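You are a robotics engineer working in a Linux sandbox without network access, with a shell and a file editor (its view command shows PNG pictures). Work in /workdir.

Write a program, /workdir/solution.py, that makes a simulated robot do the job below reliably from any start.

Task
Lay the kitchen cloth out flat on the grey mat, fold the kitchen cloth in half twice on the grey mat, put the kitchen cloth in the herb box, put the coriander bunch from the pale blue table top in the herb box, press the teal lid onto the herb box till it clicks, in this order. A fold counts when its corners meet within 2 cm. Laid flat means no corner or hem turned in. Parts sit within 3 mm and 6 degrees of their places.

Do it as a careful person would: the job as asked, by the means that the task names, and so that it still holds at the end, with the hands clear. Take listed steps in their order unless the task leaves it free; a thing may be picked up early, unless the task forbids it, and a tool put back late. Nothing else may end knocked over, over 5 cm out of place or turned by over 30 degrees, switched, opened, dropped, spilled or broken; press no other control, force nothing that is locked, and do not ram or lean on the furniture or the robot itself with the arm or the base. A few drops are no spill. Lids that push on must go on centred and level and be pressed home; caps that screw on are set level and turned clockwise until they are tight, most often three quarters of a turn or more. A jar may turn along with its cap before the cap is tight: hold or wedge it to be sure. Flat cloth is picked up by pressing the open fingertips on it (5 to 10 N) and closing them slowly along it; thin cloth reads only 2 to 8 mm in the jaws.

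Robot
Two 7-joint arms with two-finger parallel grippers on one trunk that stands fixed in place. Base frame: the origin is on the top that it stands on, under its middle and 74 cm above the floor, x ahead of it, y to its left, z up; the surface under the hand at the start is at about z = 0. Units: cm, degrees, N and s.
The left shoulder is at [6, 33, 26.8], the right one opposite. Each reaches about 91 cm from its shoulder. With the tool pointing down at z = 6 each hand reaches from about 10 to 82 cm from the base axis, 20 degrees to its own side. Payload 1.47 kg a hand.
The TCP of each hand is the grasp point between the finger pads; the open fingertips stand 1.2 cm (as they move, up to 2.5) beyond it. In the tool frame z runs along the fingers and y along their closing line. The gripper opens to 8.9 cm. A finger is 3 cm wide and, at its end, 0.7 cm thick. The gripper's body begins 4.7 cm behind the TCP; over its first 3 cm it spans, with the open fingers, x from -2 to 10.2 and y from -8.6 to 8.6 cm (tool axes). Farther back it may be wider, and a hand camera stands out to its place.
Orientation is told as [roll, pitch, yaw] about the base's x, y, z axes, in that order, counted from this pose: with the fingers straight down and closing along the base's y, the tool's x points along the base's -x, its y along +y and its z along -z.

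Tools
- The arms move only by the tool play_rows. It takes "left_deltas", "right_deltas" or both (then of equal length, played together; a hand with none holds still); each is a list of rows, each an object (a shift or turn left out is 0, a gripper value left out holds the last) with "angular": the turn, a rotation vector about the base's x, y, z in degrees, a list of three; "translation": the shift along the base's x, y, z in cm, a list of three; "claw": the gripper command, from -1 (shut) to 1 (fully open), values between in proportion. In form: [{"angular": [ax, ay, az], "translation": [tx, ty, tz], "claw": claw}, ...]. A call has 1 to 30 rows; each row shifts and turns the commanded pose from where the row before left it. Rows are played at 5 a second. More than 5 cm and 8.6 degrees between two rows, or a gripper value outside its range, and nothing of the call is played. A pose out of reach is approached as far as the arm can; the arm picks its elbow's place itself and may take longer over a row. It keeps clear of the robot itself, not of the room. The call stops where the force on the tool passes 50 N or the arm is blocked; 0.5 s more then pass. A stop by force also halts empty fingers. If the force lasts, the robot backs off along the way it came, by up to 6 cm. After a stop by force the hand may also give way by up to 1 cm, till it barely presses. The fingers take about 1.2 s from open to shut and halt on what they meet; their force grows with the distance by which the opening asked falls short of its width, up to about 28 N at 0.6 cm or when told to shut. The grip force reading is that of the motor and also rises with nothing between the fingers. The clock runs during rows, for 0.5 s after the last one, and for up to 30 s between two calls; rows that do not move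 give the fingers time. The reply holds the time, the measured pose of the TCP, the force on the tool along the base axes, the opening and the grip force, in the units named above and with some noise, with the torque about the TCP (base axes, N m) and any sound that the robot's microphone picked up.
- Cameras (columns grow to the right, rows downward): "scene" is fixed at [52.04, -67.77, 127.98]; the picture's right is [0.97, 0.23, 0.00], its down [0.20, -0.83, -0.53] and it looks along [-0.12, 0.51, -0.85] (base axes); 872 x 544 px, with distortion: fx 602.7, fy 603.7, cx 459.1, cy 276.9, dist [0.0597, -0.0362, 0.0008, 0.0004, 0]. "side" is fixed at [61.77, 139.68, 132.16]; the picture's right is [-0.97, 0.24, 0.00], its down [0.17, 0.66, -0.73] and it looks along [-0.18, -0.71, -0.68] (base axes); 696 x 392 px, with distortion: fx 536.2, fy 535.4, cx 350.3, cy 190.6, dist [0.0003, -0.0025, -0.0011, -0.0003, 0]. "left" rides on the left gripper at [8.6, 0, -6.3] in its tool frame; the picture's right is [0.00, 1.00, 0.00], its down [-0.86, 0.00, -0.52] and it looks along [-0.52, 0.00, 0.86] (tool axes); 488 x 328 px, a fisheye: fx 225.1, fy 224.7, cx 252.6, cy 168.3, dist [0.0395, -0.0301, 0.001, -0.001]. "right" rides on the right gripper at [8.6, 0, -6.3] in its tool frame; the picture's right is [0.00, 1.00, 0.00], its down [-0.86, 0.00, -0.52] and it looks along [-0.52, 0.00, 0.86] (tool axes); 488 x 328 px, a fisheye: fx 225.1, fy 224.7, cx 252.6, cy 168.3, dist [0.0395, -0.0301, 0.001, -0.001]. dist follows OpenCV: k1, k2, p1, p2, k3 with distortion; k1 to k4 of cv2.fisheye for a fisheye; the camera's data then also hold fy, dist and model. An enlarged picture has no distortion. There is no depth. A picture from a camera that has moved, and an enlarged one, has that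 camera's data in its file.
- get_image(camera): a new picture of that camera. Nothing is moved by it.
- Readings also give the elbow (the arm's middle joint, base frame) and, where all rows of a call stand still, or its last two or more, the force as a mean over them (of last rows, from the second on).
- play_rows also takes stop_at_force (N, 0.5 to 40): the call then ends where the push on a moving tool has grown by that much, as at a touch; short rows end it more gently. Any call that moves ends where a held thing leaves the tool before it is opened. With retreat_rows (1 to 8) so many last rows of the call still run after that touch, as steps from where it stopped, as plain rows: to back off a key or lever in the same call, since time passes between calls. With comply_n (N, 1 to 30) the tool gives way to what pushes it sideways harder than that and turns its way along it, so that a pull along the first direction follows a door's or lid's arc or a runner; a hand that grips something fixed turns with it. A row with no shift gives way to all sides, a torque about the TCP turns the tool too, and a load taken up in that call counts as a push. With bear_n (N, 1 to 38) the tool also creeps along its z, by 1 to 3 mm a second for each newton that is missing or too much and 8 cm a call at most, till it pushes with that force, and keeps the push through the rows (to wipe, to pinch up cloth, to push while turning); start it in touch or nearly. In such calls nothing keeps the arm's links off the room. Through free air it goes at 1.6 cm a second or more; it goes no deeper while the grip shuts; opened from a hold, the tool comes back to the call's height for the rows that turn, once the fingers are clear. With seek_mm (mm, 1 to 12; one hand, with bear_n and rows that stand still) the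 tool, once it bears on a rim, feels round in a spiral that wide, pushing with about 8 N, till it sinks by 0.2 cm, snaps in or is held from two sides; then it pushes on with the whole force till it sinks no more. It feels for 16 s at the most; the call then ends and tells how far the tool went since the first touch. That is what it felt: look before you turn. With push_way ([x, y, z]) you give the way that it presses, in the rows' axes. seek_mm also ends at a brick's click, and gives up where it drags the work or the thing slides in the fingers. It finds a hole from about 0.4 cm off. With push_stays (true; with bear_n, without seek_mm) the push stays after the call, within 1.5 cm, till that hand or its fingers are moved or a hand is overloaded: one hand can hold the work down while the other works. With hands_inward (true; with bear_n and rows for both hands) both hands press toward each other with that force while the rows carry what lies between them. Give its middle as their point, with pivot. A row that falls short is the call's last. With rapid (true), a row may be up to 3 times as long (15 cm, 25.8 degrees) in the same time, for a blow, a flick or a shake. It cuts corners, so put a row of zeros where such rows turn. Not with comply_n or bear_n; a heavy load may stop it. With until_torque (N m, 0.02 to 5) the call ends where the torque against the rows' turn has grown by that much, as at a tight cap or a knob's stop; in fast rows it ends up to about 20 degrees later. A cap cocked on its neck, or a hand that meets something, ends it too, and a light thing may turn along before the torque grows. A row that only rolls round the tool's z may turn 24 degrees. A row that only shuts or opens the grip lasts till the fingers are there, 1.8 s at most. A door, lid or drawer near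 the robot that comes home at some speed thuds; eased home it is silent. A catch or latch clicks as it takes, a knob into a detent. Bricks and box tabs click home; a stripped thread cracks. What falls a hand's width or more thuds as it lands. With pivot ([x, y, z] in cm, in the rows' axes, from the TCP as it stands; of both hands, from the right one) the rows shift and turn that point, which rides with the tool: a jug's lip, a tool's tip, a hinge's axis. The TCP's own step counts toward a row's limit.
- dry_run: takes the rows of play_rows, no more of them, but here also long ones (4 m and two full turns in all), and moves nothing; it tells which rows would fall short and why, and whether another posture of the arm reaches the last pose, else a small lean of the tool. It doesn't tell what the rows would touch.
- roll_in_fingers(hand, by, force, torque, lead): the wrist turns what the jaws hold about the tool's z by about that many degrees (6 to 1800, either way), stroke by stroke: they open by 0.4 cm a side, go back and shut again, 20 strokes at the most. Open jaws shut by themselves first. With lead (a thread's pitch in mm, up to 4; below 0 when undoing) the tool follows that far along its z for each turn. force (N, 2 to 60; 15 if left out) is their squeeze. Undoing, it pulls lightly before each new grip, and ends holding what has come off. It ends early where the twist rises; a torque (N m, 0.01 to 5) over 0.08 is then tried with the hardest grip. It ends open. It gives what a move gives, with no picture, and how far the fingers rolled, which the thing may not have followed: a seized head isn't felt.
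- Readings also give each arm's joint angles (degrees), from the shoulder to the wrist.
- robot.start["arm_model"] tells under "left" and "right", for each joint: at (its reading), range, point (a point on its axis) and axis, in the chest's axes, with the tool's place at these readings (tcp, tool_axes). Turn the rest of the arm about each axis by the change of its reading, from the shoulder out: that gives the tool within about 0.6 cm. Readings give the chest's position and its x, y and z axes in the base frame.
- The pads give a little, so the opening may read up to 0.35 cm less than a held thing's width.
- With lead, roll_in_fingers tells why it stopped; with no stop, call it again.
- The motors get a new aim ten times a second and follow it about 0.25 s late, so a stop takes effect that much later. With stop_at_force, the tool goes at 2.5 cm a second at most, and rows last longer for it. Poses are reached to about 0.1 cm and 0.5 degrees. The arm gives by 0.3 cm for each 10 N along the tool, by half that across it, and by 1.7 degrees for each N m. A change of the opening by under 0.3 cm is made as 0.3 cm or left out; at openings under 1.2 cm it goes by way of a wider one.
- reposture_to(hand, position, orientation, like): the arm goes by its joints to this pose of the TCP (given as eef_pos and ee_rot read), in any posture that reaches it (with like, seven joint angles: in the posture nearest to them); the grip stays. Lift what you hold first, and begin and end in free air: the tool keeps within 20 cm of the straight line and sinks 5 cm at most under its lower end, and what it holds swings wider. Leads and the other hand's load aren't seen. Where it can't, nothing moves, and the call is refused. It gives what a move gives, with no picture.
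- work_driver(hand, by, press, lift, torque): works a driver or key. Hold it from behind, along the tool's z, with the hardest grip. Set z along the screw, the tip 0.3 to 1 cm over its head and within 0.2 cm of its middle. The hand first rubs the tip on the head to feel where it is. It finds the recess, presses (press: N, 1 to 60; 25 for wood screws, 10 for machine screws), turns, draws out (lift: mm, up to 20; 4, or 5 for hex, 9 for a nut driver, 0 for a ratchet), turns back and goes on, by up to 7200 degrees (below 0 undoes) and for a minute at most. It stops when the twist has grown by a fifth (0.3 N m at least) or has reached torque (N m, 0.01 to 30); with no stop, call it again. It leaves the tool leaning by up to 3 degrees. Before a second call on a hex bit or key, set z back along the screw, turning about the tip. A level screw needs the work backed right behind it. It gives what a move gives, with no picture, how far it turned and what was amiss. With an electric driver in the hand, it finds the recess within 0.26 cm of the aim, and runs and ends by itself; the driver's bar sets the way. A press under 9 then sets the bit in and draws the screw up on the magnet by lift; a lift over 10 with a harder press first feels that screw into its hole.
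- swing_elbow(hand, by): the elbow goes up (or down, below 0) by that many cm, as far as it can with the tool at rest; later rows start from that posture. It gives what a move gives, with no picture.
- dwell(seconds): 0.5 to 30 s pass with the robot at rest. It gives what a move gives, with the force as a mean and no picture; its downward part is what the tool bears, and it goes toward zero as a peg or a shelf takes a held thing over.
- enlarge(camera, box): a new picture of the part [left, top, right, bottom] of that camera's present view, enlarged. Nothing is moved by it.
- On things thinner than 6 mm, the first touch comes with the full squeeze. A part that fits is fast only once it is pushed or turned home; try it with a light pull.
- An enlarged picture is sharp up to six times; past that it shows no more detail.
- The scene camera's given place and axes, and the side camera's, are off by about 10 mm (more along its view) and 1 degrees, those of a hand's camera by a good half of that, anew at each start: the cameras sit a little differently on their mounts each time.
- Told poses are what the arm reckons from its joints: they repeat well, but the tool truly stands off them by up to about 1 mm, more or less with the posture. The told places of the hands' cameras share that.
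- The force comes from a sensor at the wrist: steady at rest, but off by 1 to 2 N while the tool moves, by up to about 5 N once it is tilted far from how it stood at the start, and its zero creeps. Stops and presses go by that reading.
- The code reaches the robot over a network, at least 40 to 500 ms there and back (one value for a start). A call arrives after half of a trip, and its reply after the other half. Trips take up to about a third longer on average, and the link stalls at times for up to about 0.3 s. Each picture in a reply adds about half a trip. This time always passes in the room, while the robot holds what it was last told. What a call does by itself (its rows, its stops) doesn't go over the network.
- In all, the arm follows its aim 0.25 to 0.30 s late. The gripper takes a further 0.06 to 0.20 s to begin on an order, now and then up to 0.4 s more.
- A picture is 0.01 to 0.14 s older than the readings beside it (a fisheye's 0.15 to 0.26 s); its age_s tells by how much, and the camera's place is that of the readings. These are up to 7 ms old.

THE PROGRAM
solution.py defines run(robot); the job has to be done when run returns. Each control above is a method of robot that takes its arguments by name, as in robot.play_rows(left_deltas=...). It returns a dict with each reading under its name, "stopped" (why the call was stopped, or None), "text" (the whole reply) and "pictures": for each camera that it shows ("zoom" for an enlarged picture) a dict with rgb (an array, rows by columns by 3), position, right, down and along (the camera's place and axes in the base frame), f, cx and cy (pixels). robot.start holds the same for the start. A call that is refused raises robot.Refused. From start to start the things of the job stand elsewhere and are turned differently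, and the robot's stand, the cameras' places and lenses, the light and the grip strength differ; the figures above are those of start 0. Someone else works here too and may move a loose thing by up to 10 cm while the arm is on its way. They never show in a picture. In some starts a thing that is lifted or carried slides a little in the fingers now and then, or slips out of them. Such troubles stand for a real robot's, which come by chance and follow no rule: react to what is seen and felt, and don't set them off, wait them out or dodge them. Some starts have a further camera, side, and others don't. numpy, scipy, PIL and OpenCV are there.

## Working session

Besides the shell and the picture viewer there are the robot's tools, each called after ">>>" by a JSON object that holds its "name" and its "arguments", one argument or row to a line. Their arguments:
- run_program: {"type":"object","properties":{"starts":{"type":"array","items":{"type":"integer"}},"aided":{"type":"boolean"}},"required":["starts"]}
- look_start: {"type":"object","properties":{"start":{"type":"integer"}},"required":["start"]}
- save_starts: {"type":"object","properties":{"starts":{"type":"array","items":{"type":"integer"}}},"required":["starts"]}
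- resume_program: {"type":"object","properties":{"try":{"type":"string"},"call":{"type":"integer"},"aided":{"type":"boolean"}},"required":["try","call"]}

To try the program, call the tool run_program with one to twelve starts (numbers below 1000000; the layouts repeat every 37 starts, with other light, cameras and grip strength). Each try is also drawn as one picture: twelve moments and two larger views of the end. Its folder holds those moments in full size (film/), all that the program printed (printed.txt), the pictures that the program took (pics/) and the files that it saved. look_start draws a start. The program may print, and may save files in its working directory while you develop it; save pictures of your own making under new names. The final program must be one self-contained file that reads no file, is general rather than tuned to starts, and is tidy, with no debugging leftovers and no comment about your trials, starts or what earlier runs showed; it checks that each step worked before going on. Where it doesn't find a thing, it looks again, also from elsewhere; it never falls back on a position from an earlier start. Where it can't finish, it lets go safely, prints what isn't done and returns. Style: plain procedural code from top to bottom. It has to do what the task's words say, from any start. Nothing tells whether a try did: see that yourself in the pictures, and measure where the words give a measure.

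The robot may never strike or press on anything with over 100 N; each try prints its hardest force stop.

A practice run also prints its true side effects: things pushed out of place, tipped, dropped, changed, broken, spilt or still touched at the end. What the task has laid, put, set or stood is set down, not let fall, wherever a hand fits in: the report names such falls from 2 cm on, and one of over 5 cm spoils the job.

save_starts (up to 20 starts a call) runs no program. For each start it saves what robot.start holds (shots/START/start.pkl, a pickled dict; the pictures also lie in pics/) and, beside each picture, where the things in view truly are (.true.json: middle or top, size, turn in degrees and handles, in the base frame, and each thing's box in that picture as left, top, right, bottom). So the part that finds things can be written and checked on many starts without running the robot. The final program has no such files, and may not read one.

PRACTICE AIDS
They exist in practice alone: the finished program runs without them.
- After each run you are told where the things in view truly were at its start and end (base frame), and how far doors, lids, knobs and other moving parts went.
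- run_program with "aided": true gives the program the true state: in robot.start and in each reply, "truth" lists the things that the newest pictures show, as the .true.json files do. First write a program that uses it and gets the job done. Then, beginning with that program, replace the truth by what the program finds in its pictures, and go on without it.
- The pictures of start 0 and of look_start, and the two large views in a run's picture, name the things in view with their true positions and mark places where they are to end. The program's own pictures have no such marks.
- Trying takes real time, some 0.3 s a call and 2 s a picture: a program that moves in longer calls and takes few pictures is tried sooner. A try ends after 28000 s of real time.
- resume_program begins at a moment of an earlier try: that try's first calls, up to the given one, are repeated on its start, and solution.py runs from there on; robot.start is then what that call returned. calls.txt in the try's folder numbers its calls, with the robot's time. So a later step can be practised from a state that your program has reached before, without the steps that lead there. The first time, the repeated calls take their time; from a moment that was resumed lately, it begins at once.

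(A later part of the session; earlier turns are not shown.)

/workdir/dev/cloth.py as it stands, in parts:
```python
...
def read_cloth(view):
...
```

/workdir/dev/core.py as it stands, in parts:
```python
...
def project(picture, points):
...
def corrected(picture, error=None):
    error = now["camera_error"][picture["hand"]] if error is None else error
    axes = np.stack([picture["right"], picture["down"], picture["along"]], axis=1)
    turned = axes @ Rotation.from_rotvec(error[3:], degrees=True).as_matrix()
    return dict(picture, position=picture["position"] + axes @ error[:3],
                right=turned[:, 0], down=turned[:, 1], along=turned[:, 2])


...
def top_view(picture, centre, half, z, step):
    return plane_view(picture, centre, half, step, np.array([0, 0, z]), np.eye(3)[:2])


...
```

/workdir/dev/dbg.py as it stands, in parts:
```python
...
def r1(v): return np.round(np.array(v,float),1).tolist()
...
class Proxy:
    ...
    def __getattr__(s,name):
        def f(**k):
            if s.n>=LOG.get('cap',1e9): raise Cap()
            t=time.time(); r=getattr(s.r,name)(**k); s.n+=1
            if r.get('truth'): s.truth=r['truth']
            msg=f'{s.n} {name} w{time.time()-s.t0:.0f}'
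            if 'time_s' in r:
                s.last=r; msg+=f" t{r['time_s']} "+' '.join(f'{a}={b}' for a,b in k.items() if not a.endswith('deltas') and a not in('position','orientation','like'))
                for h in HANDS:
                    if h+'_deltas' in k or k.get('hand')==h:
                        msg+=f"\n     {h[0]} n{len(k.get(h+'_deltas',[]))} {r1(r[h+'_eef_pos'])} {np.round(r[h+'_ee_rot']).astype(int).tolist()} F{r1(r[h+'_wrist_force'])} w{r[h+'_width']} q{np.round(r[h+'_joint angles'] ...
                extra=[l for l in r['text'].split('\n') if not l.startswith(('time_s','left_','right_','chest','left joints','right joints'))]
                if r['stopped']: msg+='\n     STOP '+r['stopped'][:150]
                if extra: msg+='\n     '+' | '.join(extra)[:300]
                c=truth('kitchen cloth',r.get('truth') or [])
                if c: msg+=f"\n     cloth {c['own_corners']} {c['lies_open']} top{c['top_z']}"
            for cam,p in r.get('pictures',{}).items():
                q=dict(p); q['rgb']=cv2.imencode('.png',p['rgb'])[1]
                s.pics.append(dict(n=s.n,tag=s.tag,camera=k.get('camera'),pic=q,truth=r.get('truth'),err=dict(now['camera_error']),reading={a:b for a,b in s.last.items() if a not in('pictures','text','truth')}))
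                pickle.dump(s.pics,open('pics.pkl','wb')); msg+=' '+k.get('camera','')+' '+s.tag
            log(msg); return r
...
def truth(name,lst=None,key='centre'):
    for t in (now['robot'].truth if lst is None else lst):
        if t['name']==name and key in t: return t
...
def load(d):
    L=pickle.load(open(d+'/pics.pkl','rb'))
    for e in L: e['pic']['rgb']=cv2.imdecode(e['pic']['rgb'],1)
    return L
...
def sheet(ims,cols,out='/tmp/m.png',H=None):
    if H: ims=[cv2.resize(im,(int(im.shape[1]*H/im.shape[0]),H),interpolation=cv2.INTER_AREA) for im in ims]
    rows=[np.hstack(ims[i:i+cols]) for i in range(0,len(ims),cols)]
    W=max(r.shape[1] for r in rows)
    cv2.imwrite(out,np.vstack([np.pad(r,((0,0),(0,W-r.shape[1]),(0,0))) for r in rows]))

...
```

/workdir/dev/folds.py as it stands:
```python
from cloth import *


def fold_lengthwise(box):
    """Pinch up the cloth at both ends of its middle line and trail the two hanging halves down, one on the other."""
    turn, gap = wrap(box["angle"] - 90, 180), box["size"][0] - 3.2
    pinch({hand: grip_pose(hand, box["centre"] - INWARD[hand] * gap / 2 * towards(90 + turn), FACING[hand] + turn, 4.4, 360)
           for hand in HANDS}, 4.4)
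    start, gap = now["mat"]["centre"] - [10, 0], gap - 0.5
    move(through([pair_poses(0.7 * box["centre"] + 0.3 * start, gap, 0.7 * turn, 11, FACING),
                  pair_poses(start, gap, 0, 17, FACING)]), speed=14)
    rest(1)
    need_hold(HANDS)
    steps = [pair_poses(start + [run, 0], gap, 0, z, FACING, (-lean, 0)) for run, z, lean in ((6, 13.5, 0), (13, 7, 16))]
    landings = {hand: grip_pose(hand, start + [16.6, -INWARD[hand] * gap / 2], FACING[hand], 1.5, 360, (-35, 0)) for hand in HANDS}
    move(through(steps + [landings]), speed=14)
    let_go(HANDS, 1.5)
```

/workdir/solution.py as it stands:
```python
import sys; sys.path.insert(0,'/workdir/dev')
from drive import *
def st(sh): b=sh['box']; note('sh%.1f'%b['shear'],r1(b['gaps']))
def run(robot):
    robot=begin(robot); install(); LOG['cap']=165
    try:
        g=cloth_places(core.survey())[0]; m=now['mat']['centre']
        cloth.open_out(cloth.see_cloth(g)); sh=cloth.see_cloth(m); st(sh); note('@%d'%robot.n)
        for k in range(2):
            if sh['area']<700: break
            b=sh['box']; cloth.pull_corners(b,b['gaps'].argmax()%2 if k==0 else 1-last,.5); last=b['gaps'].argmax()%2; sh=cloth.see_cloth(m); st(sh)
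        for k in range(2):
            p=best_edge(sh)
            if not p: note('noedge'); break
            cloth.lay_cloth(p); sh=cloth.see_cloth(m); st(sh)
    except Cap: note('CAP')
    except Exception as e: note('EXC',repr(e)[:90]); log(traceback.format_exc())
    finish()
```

View /tmp/m.png

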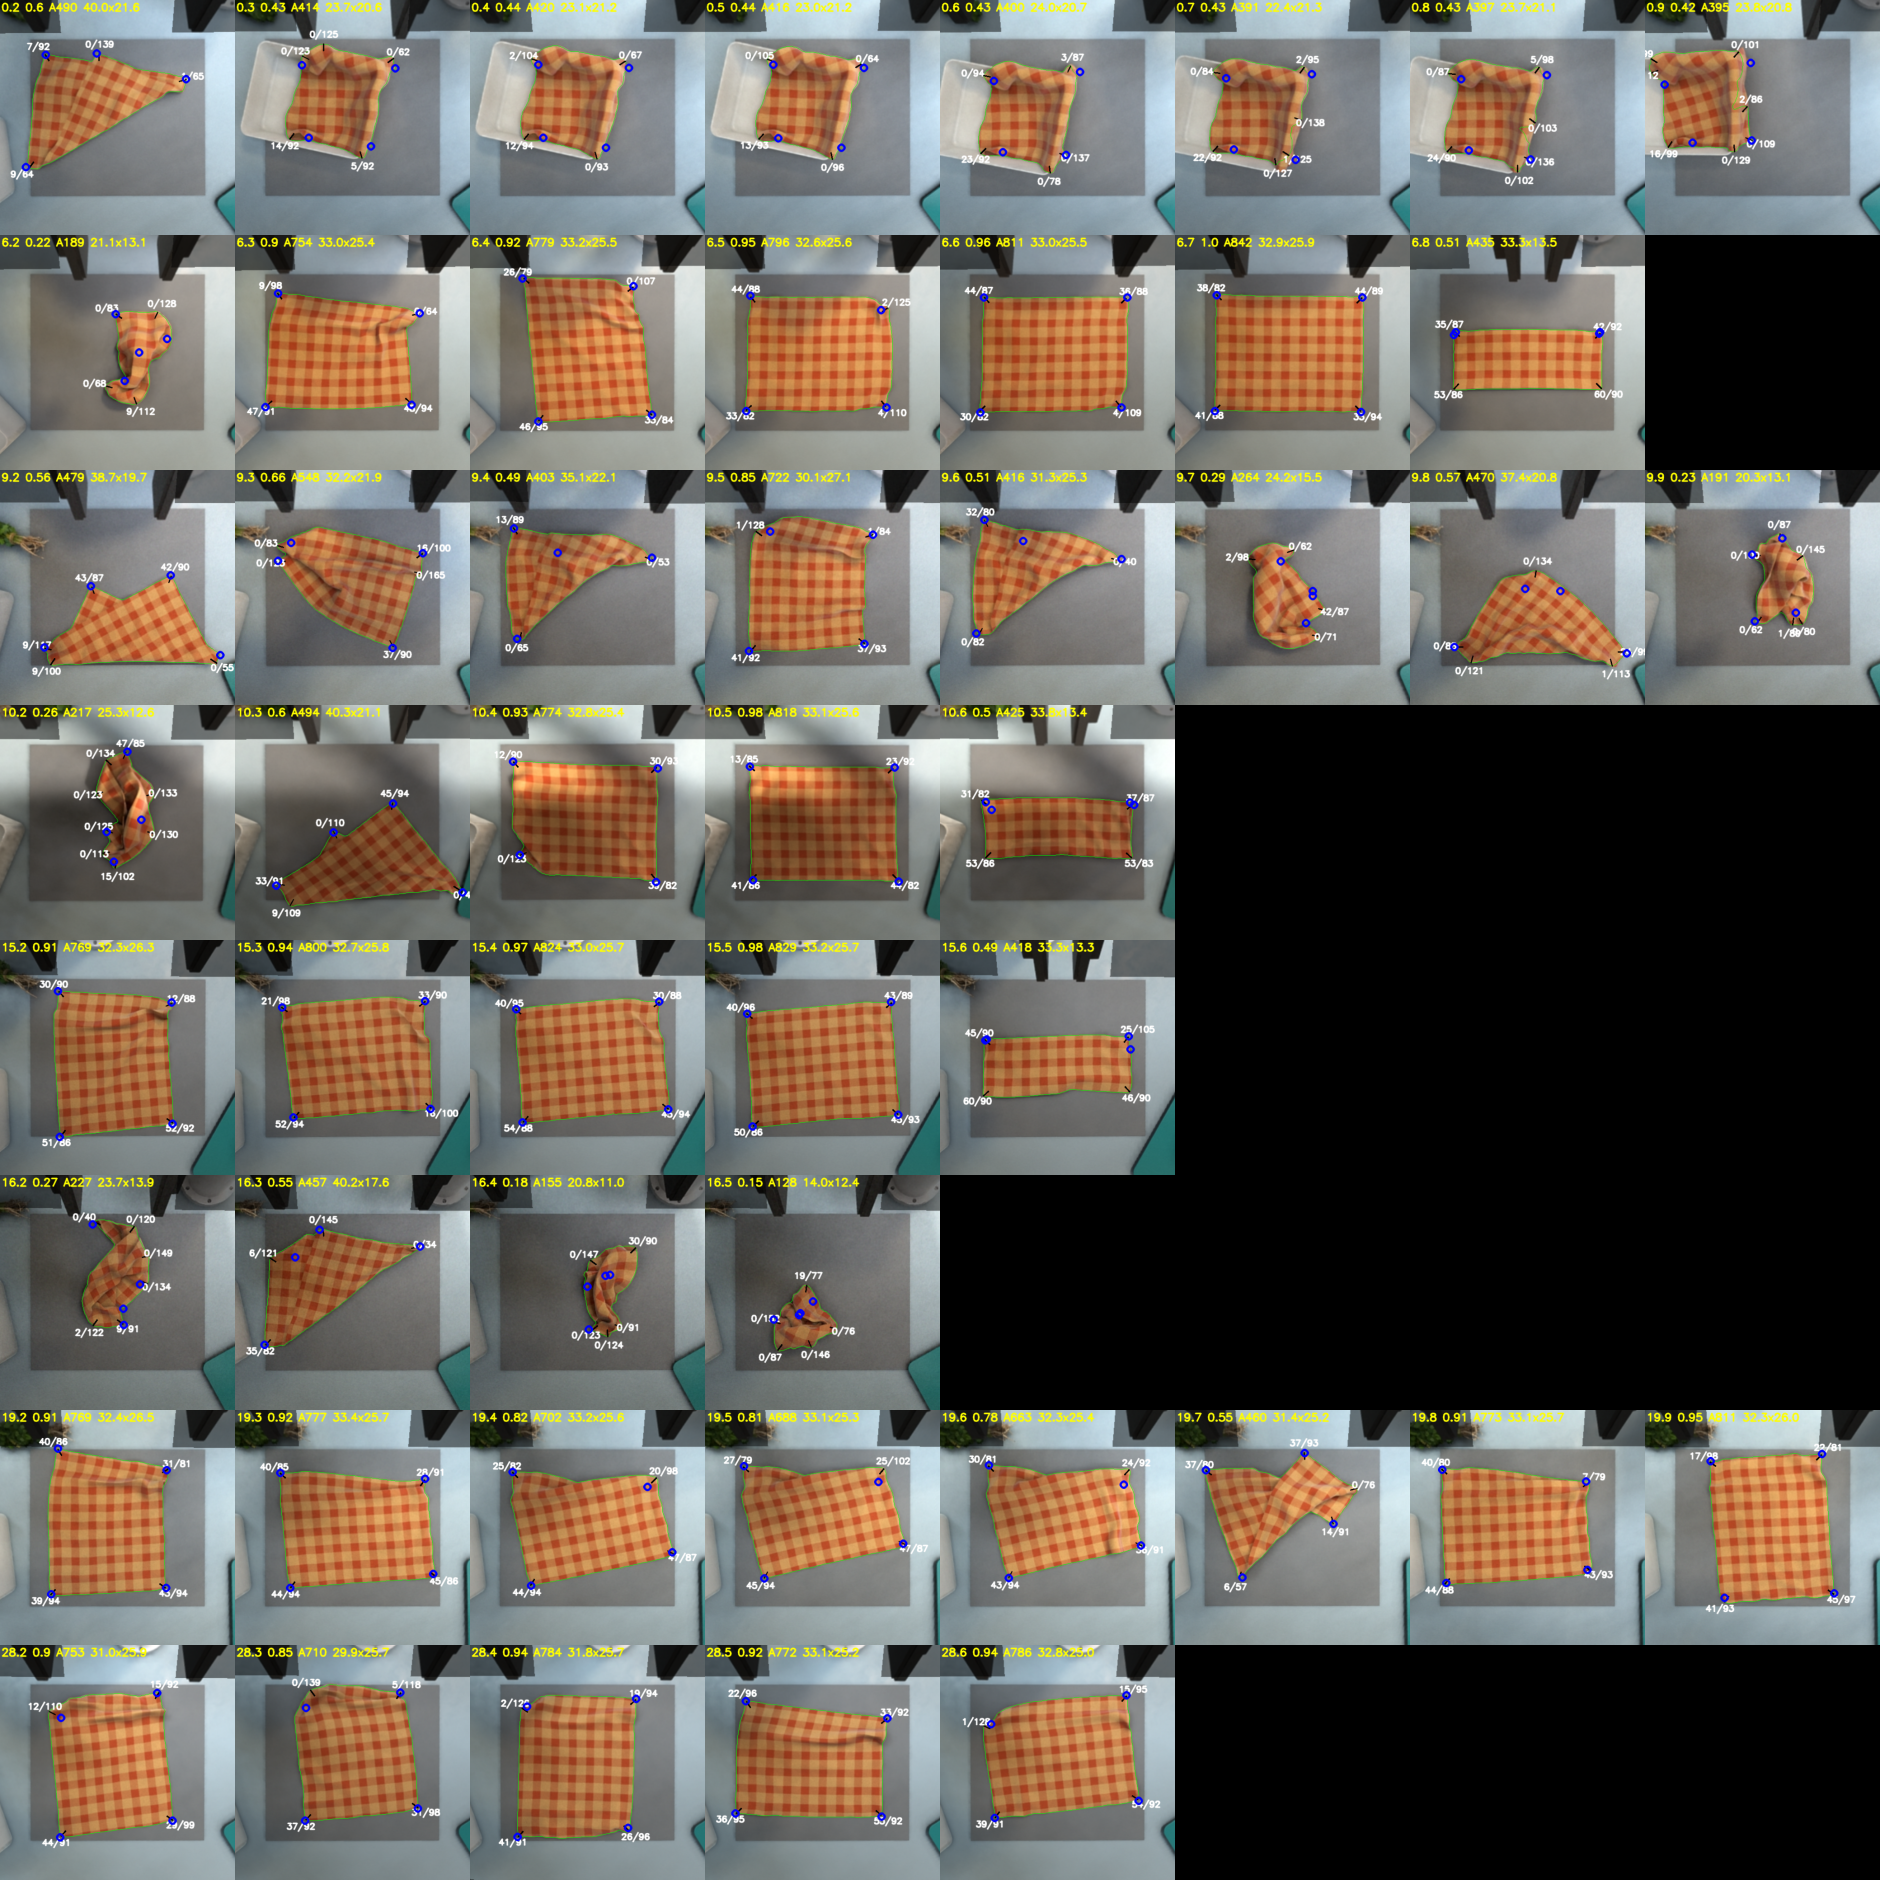

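```bash
cd /workdir; python - <<'E'
import sys; sys.path.insert(0,'dev')
from dbg import *
ims=[]
for s,sl in((19,[1,4,5,7,10]),(6,[1,4,7,10,13]),(16,[1,4,6,8,11])):
    L=[e for e in load(f'runs/096_start{s}') if e['tag'].startswith('hang')]
    for i in sl:
        e=L[i]; im=np.ascontiguousarray(e['pic']['rgb'][:,:,::-1]); c=truth('kitchen cloth',e['truth'] or [])
        if c:
            for u in project(e['pic'],c['own_corners']):
                if np.abs(u).max()<5000: cv2.circle(im,(int(u[0]),int(u[1])),5,(0,255,0),1)
        cv2.putText(im,f"{s} {e['camera'][0]} {e['n']}",(70,14),0,.5,(0,255,255),1); ims.append(im[:,60:430])
sheet(ims,5)
E
grep -A4 -E "^(4[6-9]|5[0-9]) " runs/096_start16/log.txt | cut -c1-170 | head -70
```

```text
46 play_rows w280 t121.9 
     r n6 [42.0, 12.8, 55.1] [0, 40, -90] F[-0.3, -0.3, -1.1] w0.2 q[40, 6, 1, 71, 30, 76, -49] e55.4
     cloth [[41.9, 11.7, 51.7], [38.9, 13.8, 33.7], [42.7, 24.1, 27.4], [40.8, 13.6, 30.1]] 0.12 top56.1
47 dwell w288 t124.7 seconds=2.0
     cloth [[41.9, 11.7, 51.7], [38.1, 14.0, 33.8], [41.5, 24.0, 27.3], [39.8, 13.5, 30.2]] 0.12 top56.1
48 get_image w291 left hangl
NOTE t2 e4
[35.1, 21.9, 24.8] [0.1, -0.0, 1.0] [[34.9, 11.7, 51.7], [31.1, 14.3, 33.8], [34.8, 24.6, 27.5], [32.8, 13.9, 30.2]]
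49 play_rows w299 t127.5 
     l n4 [40.9, 35.4, 25.3] [-6, 88, 70] F[-0.2, -0.6, -0.1] w8.88 q[-4, 29, -37, 110, 54, 132, -158] e50.49
     r n4 [36.9, 12.9, 53.2] [0, 40, -90] F[0.1, -0.3, -1.1] w0.2 q[42, -3, 3, 85, 29, 70, -47] e56.39
     cloth [[36.8, 11.8, 49.9], [32.7, 14.2, 32.1], [36.3, 24.4, 25.6], [34.3, 13.7, 28.4]] 0.12 top54.3
50 dwell w305 t129.9 seconds=1.5
     cloth [[36.9, 11.8, 49.9], [33.0, 14.0, 32.0], [36.6, 24.1, 25.5], [34.6, 13.6, 28.4]] 0.12 top54.3
51 play_rows w313 t132.2 
     l n7 [37.5, 22.7, 24.8] [9, 88, 84] F[-0.1, -0.4, 0.0] w8.88 q[9, 12, -33, 132, 60, 115, -152] e54.62
     cloth [[36.9, 11.8, 49.9], [32.9, 14.2, 32.0], [36.5, 24.3, 25.6], [34.6, 13.7, 28.4]] 0.12 top54.3
52 play_rows w319 t134.7 
     l n1 [37.5, 22.8, 24.8] [8, 88, 83] F[0.0, -0.4, 0.2] w0.2 q[9, 12, -33, 132, 59, 115, -152] e54.62
     cloth [[36.9, 11.8, 49.9], [33.0, 13.9, 32.0], [37.3, 21.8, 25.5], [34.9, 13.3, 28.4]] 0.11 top54.3
NOTE l31/0.20
53 play_rows w334 t139.0 
     l n17 [31.0, 12.9, 57.0] [0, 40, 90] F[0.0, -0.4, -0.3] w0.2 q[13, -32, -3, 100, 38, 100, -69] e54.39
     r n17 [33.7, 3.4, 31.8] [3, 88, -72] F[0.2, -0.3, -2.0] w0.2 q[58, -10, -34, 143, 91, 78, -135] e56.39
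     cloth [[33.2, 5.0, 28.7], [35.6, 15.0, 25.3], [31.1, 11.7, 56.8], [36.2, 7.5, 33.1]] 0.1 top56.8
54 play_rows w339 t141.2 
     r n1 [33.7, 3.4, 31.8] [1, 88, -74] F[0.1, -0.3, -2.0] w8.88 q[58, -10, -34, 143, 91, 78, -135] e56.39
     cloth [[39.3, 0.6, 29.0], [31.2, 18.1, 25.3], [31.0, 11.6, 56.8], [38.0, 8.1, 33.5]] 0.12 top56.8
55 play_rows w343 t142.7 
     r n3 [36.2, -6.3, 32.2] [2, 88, -74] F[-0.2, 0.2, -1.1] w8.88 q[48, -11, -43, 142, 77, 90, -133] e56.31
     cloth [[41.6, -8.2, 28.9], [31.5, 13.1, 24.7], [31.0, 11.6, 56.8], [40.1, 5.8, 34.5]] 0.17 top56.8
== hangr
56 play_rows w346 t144.1 
     l n2 [28.0, 12.9, 55.0] [0, 40, 90] F[-0.2, -0.2, -0.3] w0.2 q[13, -39, -2, 108, 38, 99, -69] e52.9
     r n2 [40.2, -6.4, 29.7] [5, 88, -70] F[0.2, -0.1, -1.5] w8.88 q[47, 4, -46, 134, 81, 100, -138] e55.72
     cloth [[45.4, -7.0, 26.0], [29.3, 11.4, 22.7], [28.1, 11.7, 54.8], [35.5, 13.7, 32.6]] 0.16 top54.8
57 dwell w353 t148.4 seconds=3.5
     cloth [[45.4, -7.1, 26.0], [29.4, 11.3, 22.8], [28.1, 11.7, 54.8], [34.6, 14.1, 32.4]] 0.16 top54.8
58 get_image w357 right hangr
59 play_rows w361 t150.8 
     l n5 [35.0, 12.9, 55.0] [0, 40, 90] F[-0.4, -0.4, -0.3] w0.2 q[14, -27, -4, 101, 38, 97, -72] e55.2
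     cloth [[45.6, -7.2, 25.8], [35.8, 14.5, 22.7], [35.0, 11.7, 54.8], [43.8, 7.6, 32.4]] 0.15 top54.8
60 dwell w367 t153.6 seconds=2.0
     cloth [[45.6, -7.2, 25.8], [34.9, 14.1, 22.7], [35.0, 11.7, 54.8], [43.4, 8.3, 32.2]] 0.15 top54.8
```

View /tmp/m.png

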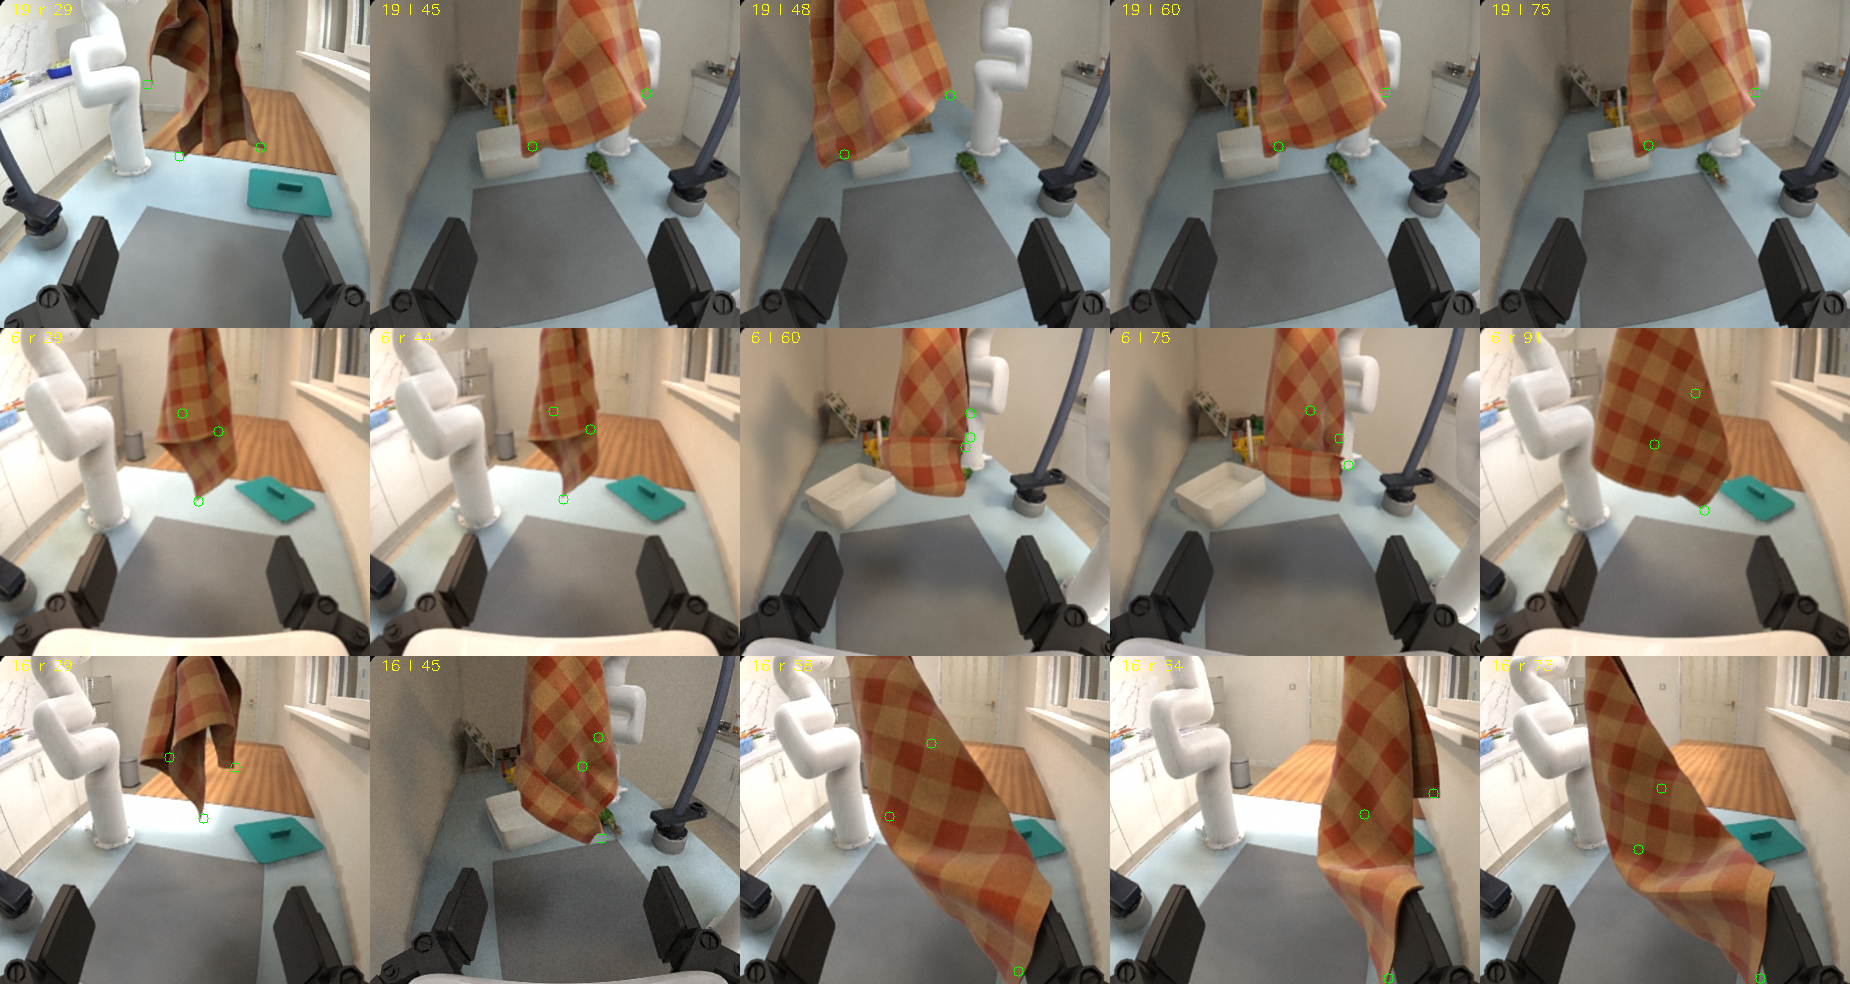

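```bash
cd /workdir; sed -n '/^def hand_gap/,/^def stretch/p' dev/cloth_v2.py; grep -n "stop_at_force" -r runs/*/solution.py dev/*.py | cut -c1-170 | tail -8; grep -B1 -A3 -E "^(8[0-9]|9[0-9]|10[0-9]) play" runs/095_start0/log.txt | cut -c1-150 | grep -v "^--" | head -90
```

```text
runs/006_start16/solution.py:14:    move(at(most+1),speed=2.5,stop_at_force=3)
runs/006_start19/solution.py:14:    move(at(most+1),speed=2.5,stop_at_force=3)
runs/006_start2/solution.py:14:    move(at(most+1),speed=2.5,stop_at_force=3)
runs/006_start4/solution.py:14:    move(at(most+1),speed=2.5,stop_at_force=3)
runs/006_start7/solution.py:14:    move(at(most+1),speed=2.5,stop_at_force=3)
runs/009_start2/solution.py:21:    go([at(e+23*s,28,w+4)],speed=2.5,stop_at_force=2)
runs/010_start2/solution.py:21:    go([at(e+26*s,29,w+4)],speed=2.5,stop_at_force=2)
runs/011_start2/solution.py:21:    go([at(e+26*s,29,w+4)],speed=2.5,stop_at_force=2)
80 get_image w505 right hangr
81 play_rows w510 t199.0 
     l n6 [35.0, 8.1, 57.0] [0, 40, 90] F[-0.3, -0.7, -0.1] w0.29 q[-72, 50, 140, 97, -16, 84, -25] e48.9
     cloth [[34.9, 6.0, 58.4], [30.6, 11.5, 34.8], [35.2, 10.6, 17.8], [40.8, 0.3, 27.2]] 0.11 top58.4
82 dwell w515 t201.7 seconds=2.0
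83 get_image w517 right hangr
84 play_rows w521 t203.8 
     l n5 [42.0, 8.1, 57.0] [0, 40, 90] F[-0.3, -0.8, 0.0] w0.29 q[-63, 45, 128, 86, -17, 86, -32] e49.8
     cloth [[41.9, 6.0, 58.4], [37.5, 11.8, 34.9], [41.9, 10.5, 17.9], [47.5, 0.4, 27.1]] 0.11 top58.4
85 dwell w527 t206.5 seconds=2.0
[35.2, 9.7, 19.1] [0.2, 0.0, 1.0] [[34.8, 6.0, 58.4], [30.799999999999997, 12.1, 34.9], [35.2, 10.3, 17.9], [39.3, 0.0, 27.0]]
87 play_rows w537 t210.0 
     l n8 [36.9, 8.1, 57.0] [0, 40, 90] F[0.0, -0.7, -0.1] w0.29 q[-70, 49, 137, 95, -16, 84, -26] e49.11
     r n8 [40.9, -3.8, 21.4] [3, 88, -72] F[0.1, 0.3, 0.2] w8.83 q[14, 16, -8, 132, 83, 94, -149] e53.6
     cloth [[36.7, 6.1, 58.3], [31.8, 12.0, 35.0], [35.4, 10.5, 17.8], [40.8, 0.2, 26.8]] 0.11 top58.3
     cloth [[36.7, 6.1, 58.4], [32.3, 12.0, 34.9], [36.4, 10.5, 17.8], [41.4, 0.1, 26.9]] 0.1 top58.4
89 play_rows w547 t214.4 
     r n7 [37.6, 8.8, 20.8] [3, 88, -72] F[0.0, 0.3, 0.3] w8.83 q[25, 17, 2, 131, 98, 82, -149] e53.19
     cloth [[36.7, 6.1, 58.4], [32.3, 11.7, 34.8], [36.6, 9.9, 17.7], [42.5, 2.2, 26.8]] 0.11 top58.4
90 play_rows w552 t216.7 
     r n1 [37.6, 8.8, 20.9] [3, 88, -72] F[-0.1, 0.2, 0.3] w0.21 q[24, 17, 2, 131, 98, 82, -149] e53.29
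     cloth [[36.7, 6.1, 58.4], [32.4, 12.0, 34.8], [37.1, 10.8, 17.8], [42.7, 1.6, 26.9]] 0.11 top58.4
NOTE r L38 w0.21
91 play_rows w562 t219.5 
     l n10 [35.0, 24.5, 35.9] [0, 40, 90] F[-0.3, -1.0, 0.1] w0.29 q[-97, 87, 132, 135, -29, 84, -37] e31.99
     r n10 [35.0, -8.5, 36.0] [0, 40, -90] F[0.1, 0.6, 0.2] w0.21 q[13, -35, 5, 136, 44, 70, -85] e53.89
     cloth [[34.9, 22.4, 37.3], [35.8, 10.3, 20.0], [35.0, -9.4, 32.4], [37.5, -3.7, 36.8]] 0.23 top38.2
92 play_rows w569 t221.6 
     l n1 [34.9, 24.6, 36.0] [0, 40, 90] F[-0.2, -0.5, 0.1] w8.87 q[-97, 87, 133, 135, -29, 84, -37] e31.99
     cloth [[36.4, -16.1, 4.6], [37.9, -12.7, 14.7], [35.0, -9.4, 32.4], [32.3, -5.8, 15.1]] 0.11 top38.2
93 play_rows w575 t222.7 
     l n2 [39.0, 30.6, 40.0] [0, 40, 90] F[-0.4, -0.5, 0.1] w8.87 q[-94, 82, 132, 119, -28, 94, -43] e34.09
     r n2 [35.0, -8.6, 44.0] [0, 40, -90] F[-0.3, -0.2, -0.5] w0.21 q[13, -33, 3, 123, 40, 80, -78] e54.3
     cloth [[40.0, -3.0, 8.5], [35.6, -6.5, 21.2], [35.0, -9.4, 40.4], [32.6, -3.6, 22.7]] 0.12 top45.7
== hangl
94 play_rows w588 t225.8 
     l n8 [40.2, 27.2, 29.7] [7, 88, 82] F[-0.4, -0.4, 0.3] w8.87 q[-99, 105, 98, 129, -12, 78, -73] e20.09
     r n8 [28.0, 8.1, 56.9] [0, 40, -90] F[-0.3, -0.1, -0.1] w0.21 q[17, -21, 23, 94, 38, 78, -48] e55.91
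     cloth [[27.0, 10.4, 23.0], [27.7, 10.2, 34.4], [28.0, 7.3, 53.3], [24.7, 7.9, 36.0]] 0.09 top58.9
97 get_image w610 left hangl
98 play_rows w617 t235.9 
     r n5 [35.0, 8.0, 57.0] [0, 40, -90] F[-0.3, -0.2, 0.1] w0.21 q[15, -11, 22, 85, 35, 79, -51] e56.5
     cloth [[33.7, 13.0, 23.0], [34.8, 11.6, 34.3], [35.0, 7.2, 53.4], [30.9, 9.9, 35.8]] 0.09 top58.9
99 dwell w623 t238.6 seconds=2.0
100 get_image w625 left hangl
101 play_rows w630 t240.9 
     r n6 [42.0, 8.1, 57.0] [0, 40, -90] F[-0.2, -0.1, 0.2] w0.21 q[15, 2, 22, 72, 31, 81, -52] e55.92
     cloth [[42.9, 12.8, 23.0], [43.1, 11.7, 34.4], [42.0, 7.3, 53.4], [39.1, 9.9, 35.7]] 0.09 top59.0
102 dwell w637 t243.6 seconds=2.0
[33.7, 11.9, 22.5] [0.3, -0.1, 1.0] [[33.5, 13.0, 23.0], [34.7, 11.7, 34.3], [35.0, 7.2, 53.4], [30.9, 10.1, 35.8]]
104 play_rows w648 t246.4 
     l n4 [41.1, 25.2, 24.7] [8, 88, 83] F[-0.3, -0.3, 0.3] w8.87 q[-88, 40, 71, 127, 38, 88, -129] e48.11
     r n4 [38.3, 8.1, 57.0] [0, 40, -90] F[-0.2, -0.1, 0.0] w0.21 q[15, -5, 22, 79, 33, 80, -51] e56.39
     cloth [[37.1, 12.7, 23.1], [38.2, 11.5, 34.4], [38.3, 7.2, 53.4], [34.5, 9.9, 35.9]] 0.09 top59.0
     cloth [[37.3, 12.8, 23.1], [38.3, 11.5, 34.4], [38.3, 7.2, 53.4], [34.5, 10.0, 35.9]] 0.09 top59.0
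106 play_rows w661 t250.7 
     l n7 [37.8, 12.7, 24.2] [8, 88, 83] F[-0.4, -0.2, 0.2] w8.87 q[-85, 35, 83, 142, 53, 73, -135] e50.4
     cloth [[37.1, 12.9, 23.1], [38.1, 11.6, 34.4], [38.3, 7.2, 53.4], [34.4, 10.0, 35.9]] 0.09 top59.0
107 play_rows w670 t253.8 
     l n1 [37.7, 12.7, 24.2] [7, 88, 82] F[-0.4, -0.3, 0.4] w0.21 q[-85, 35, 83, 142, 53, 73, -135] e50.4
     cloth [[37.6, 12.3, 23.2], [38.7, 11.3, 34.4], [38.3, 7.2, 53.4], [34.8, 9.8, 35.8]] 0.09 top59.0
NOTE l L35 w0.21
108 play_rows w682 t257.2 
     l n13 [28.5, 26.2, 29.1] [0, 0, 90] F[-0.5, -0.4, -0.1] w0.21 q[-136, 53, 163, 146, -14, 86, -56] e48.39
     r n13 [28.4, -3.9, 29.0] [0, 0, -90] F[0.2, 0.3, 0.4] w0.21 q[13, -27, 32, 128, 14, 75, -51] e55.03
     cloth [[28.5, 27.2, 28.6], [29.9, 15.2, 12.3], [28.4, -6.9, 26.8], [25.7, 6.9, 6.4]] 0.23 top30.7
== tri
109 play_rows w699 t261.0 
     l n15 [49.4, 28.6, 5.0] [0, 0, 90] F[-0.8, -0.2, 0.5] w0.15 q[-120, -20, 127, 134, 28, 37, -104] e53.2
     r n15 [49.5, -6.6, 4.9] [0, 0, -90] F[-0.2, 0.5, 0.5] w0.21 q[5, 25, 27, 119, -18, 39, -46] e51.29
     cloth [[49.4, 29.5, 4.5], [42.6, 10.5, 3.3], [49.5, -9.6, 2.8], [34.2, 4.4, 5.2]] 0.43 top8.3
```

```bash
cd /workdir; python - <<'E'
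import sys; sys.path.insert(0,'dev')
from dbg import *
for e in load('runs/095_start0')[:30]:
    b=[t for t in (e['truth'] or []) if t['name']=='herb box' and 'centre' in t]
    print(e['n'],e['tag'],e['camera'],b and (b[0]['centre'],b[0].get('turn')))
E
```

```text
3  left ([46.2, -27.1, 3.5], None)
4  right ([46.2, -27.1, 3.5], None)
6  left ([46.2, -27.1, 3.5], None)
8  left ([46.2, -27.1, 3.5], None)
10  left ([46.2, -27.1, 3.5], None)
12  right ([46.2, -27.1, 3.5], None)
14  right ([46.2, -27.1, 3.5], None)
16  right ([46.2, -27.1, 3.5], None)
18  left ([46.2, -27.1, 3.5], None)
26 hangr right ([46.2, -27.1, 3.5], None)
29 hangr right ([46.2, -27.1, 3.5], None)
32 hangr right ([46.2, -27.1, 3.5], None)
42 hangl left ([46.2, -27.1, 3.5], None)
45 hangl left ([46.2, -27.1, 3.5], None)
48 hangl left ([46.2, -27.1, 3.5], None)
58 tri right ([46.2, -27.1, 3.5], None)
72 tri left ([46.2, -27.1, 3.5], None)
80 hangr right ([46.2, -27.1, 3.5], None)
83 hangr right ([46.2, -27.1, 3.5], None)
86 hangr right ([46.2, -27.1, 3.5], None)
97 hangl left ([34.5, 0.8, 3.8], None)
100 hangl left ([34.5, 0.8, 3.8], None)
103 hangl left ([34.5, 0.8, 3.8], None)
113 tri right ([44.7, -1.3, 3.8], None)
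124 tri left ([33.2, 0.3, 3.8], None)
133 tri left ([33.3, 0.3, 3.8], None)
142 tri left ([33.3, 0.3, 3.8], None)
152 tri left ([36.3, -2.8, 3.8], None)
161 tri left ([35.7, -3.6, 3.8], None)
170 tri left ([35.9, -3.6, 3.8], None)
```

```bash
cd /workdir; python - <<'E'
import sys; sys.path.insert(0,'dev')
from drive import *
for s in (15,22,0,28):
    L=load(f'runs/096_start{s}'); now['camera_error']=pickle.load(open(f'dev/cal/{s}.pkl','rb'))['err']
    P=[dict(e['pic'],hand=e['camera']) for e in L[:2]]
    for p in P:
        sh=read_cloth(top_view(corrected(p), p["position"], 55, 1.0, 0.25))
        print(s,p['hand'],sh and (r1(sh['centre']),sh['area'],sh['whole']))
ims=[e['pic']['rgb'][:,:,::-1] for s in (15,22) for e in load(f'runs/096_start{s}')[:2]]
sheet(ims,4)
print([ (t['name'],{k:v for k,v in t.items() if k not in('name',)}) for t in L[0]['truth']+L[1]['truth'] if 'rack' not in t['name']])
E
```

```text
15 left None
15 right ([47.9, -55.7], np.float64(47.6875), True)
22 left None
22 right ([48.0, -55.8], np.float64(48.4375), True)
0 left ([22.1, 42.4], np.float64(183.5625), True)
0 right None
28 left ([30.4, 58.7], np.float64(150.75), False)
28 right None
[('kitchen cloth', {'centre': [28.6, 59.3, 1.9], 'corners': [[18.4, 69.5, 1.4], [24.2, 50.6, 1.0], [35.5, 52.0, 0.4], [31.6, 67.6, 0.3]], 'top_z': 5.7, 'own_corners': [[24.2, 50.6, 1.0], [31.8, 51.8, 0.1], [31.6, 67.6, 0.3], [18.4, 69.5, 1.4]], 'lies_open': 0.25}), ('grey mat', {'top': [36.4, 28.0, 0.3], 'size': [39.0, 35.0], 'yaw': -90.0}), ('herb box', {'top': [46.8, -7.1, 0.4], 'size': [22.0, 17.0], 'yaw': -160.0}), ('coriander bunch', {'centre': [25.7, -8.5, 1.7], 'size': [16.4, 4.7, 3.4], 'yaw': 117.0, 'tilt': 0, 'foot_top_z': [0.0, 3.4]}), ('herb box', {'centre': [46.8, -7.1, 3.5], 'size': [22.6, 17.6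, 7.0], 'yaw': -160.0, 'tilt': 0, 'foot_top_z': [0.0, 7.0]}), ('herb box lid', {'centre': [56.0, 64.6, 1.8], 'size': [23.0, 18.0, 3.6], 'yaw': 32.0, 'tilt': 0, 'foot_top_z': [0.0, 3.6]}), ('kitchen cloth', {'centre': [28.6, 59.3, 1.9], 'corners': [[18.4, 69.5, 1.4], [24.2, 50.6, 1.0], [35.5, 52.0, 0.4], [31.6, 67.6, 0.3]], 'top_z': 5.7, 'own_corners': [[24.2, 50.6, 1.0], [31.8, 51.8, 0.1], [31.6, 67.6, 0.3], [18.4, 69.5, 1.4]], 'lies_open': 0.25}), ('grey mat', {'top': [36.4, 28.0, 0.3], 'size': [39.0, 35.0], 'yaw': -90.0}), ('herb box', {'top': [46.8, -7.1, 0.4], 'size': [22.0, 17.0], 'yaw': -160.0}), ('coriander bunch', {'centre': [25.7, -8.5, 1.7], 'size': [16.4, 4.7, 3.4], 'yaw': 117.0, 'tilt': 0, 'foot_top_z': [0.0, 3.4]}), ('herb box', {'centre': [46.8, -7.1, 3.5], 'size': [22.6, 17.6, 7.0], 'yaw': -160.0, 'tilt': 0, 'foot_top_z': [0.0, 7.0]}), ('herb box lid', {'centre': [56.0, 64.6, 1.8], 'size': [23.0, 18.0, 3.6], 'yaw': 32.0, 'tilt': 0, 'foot_top_z': [0.0, 3.6]})]
```

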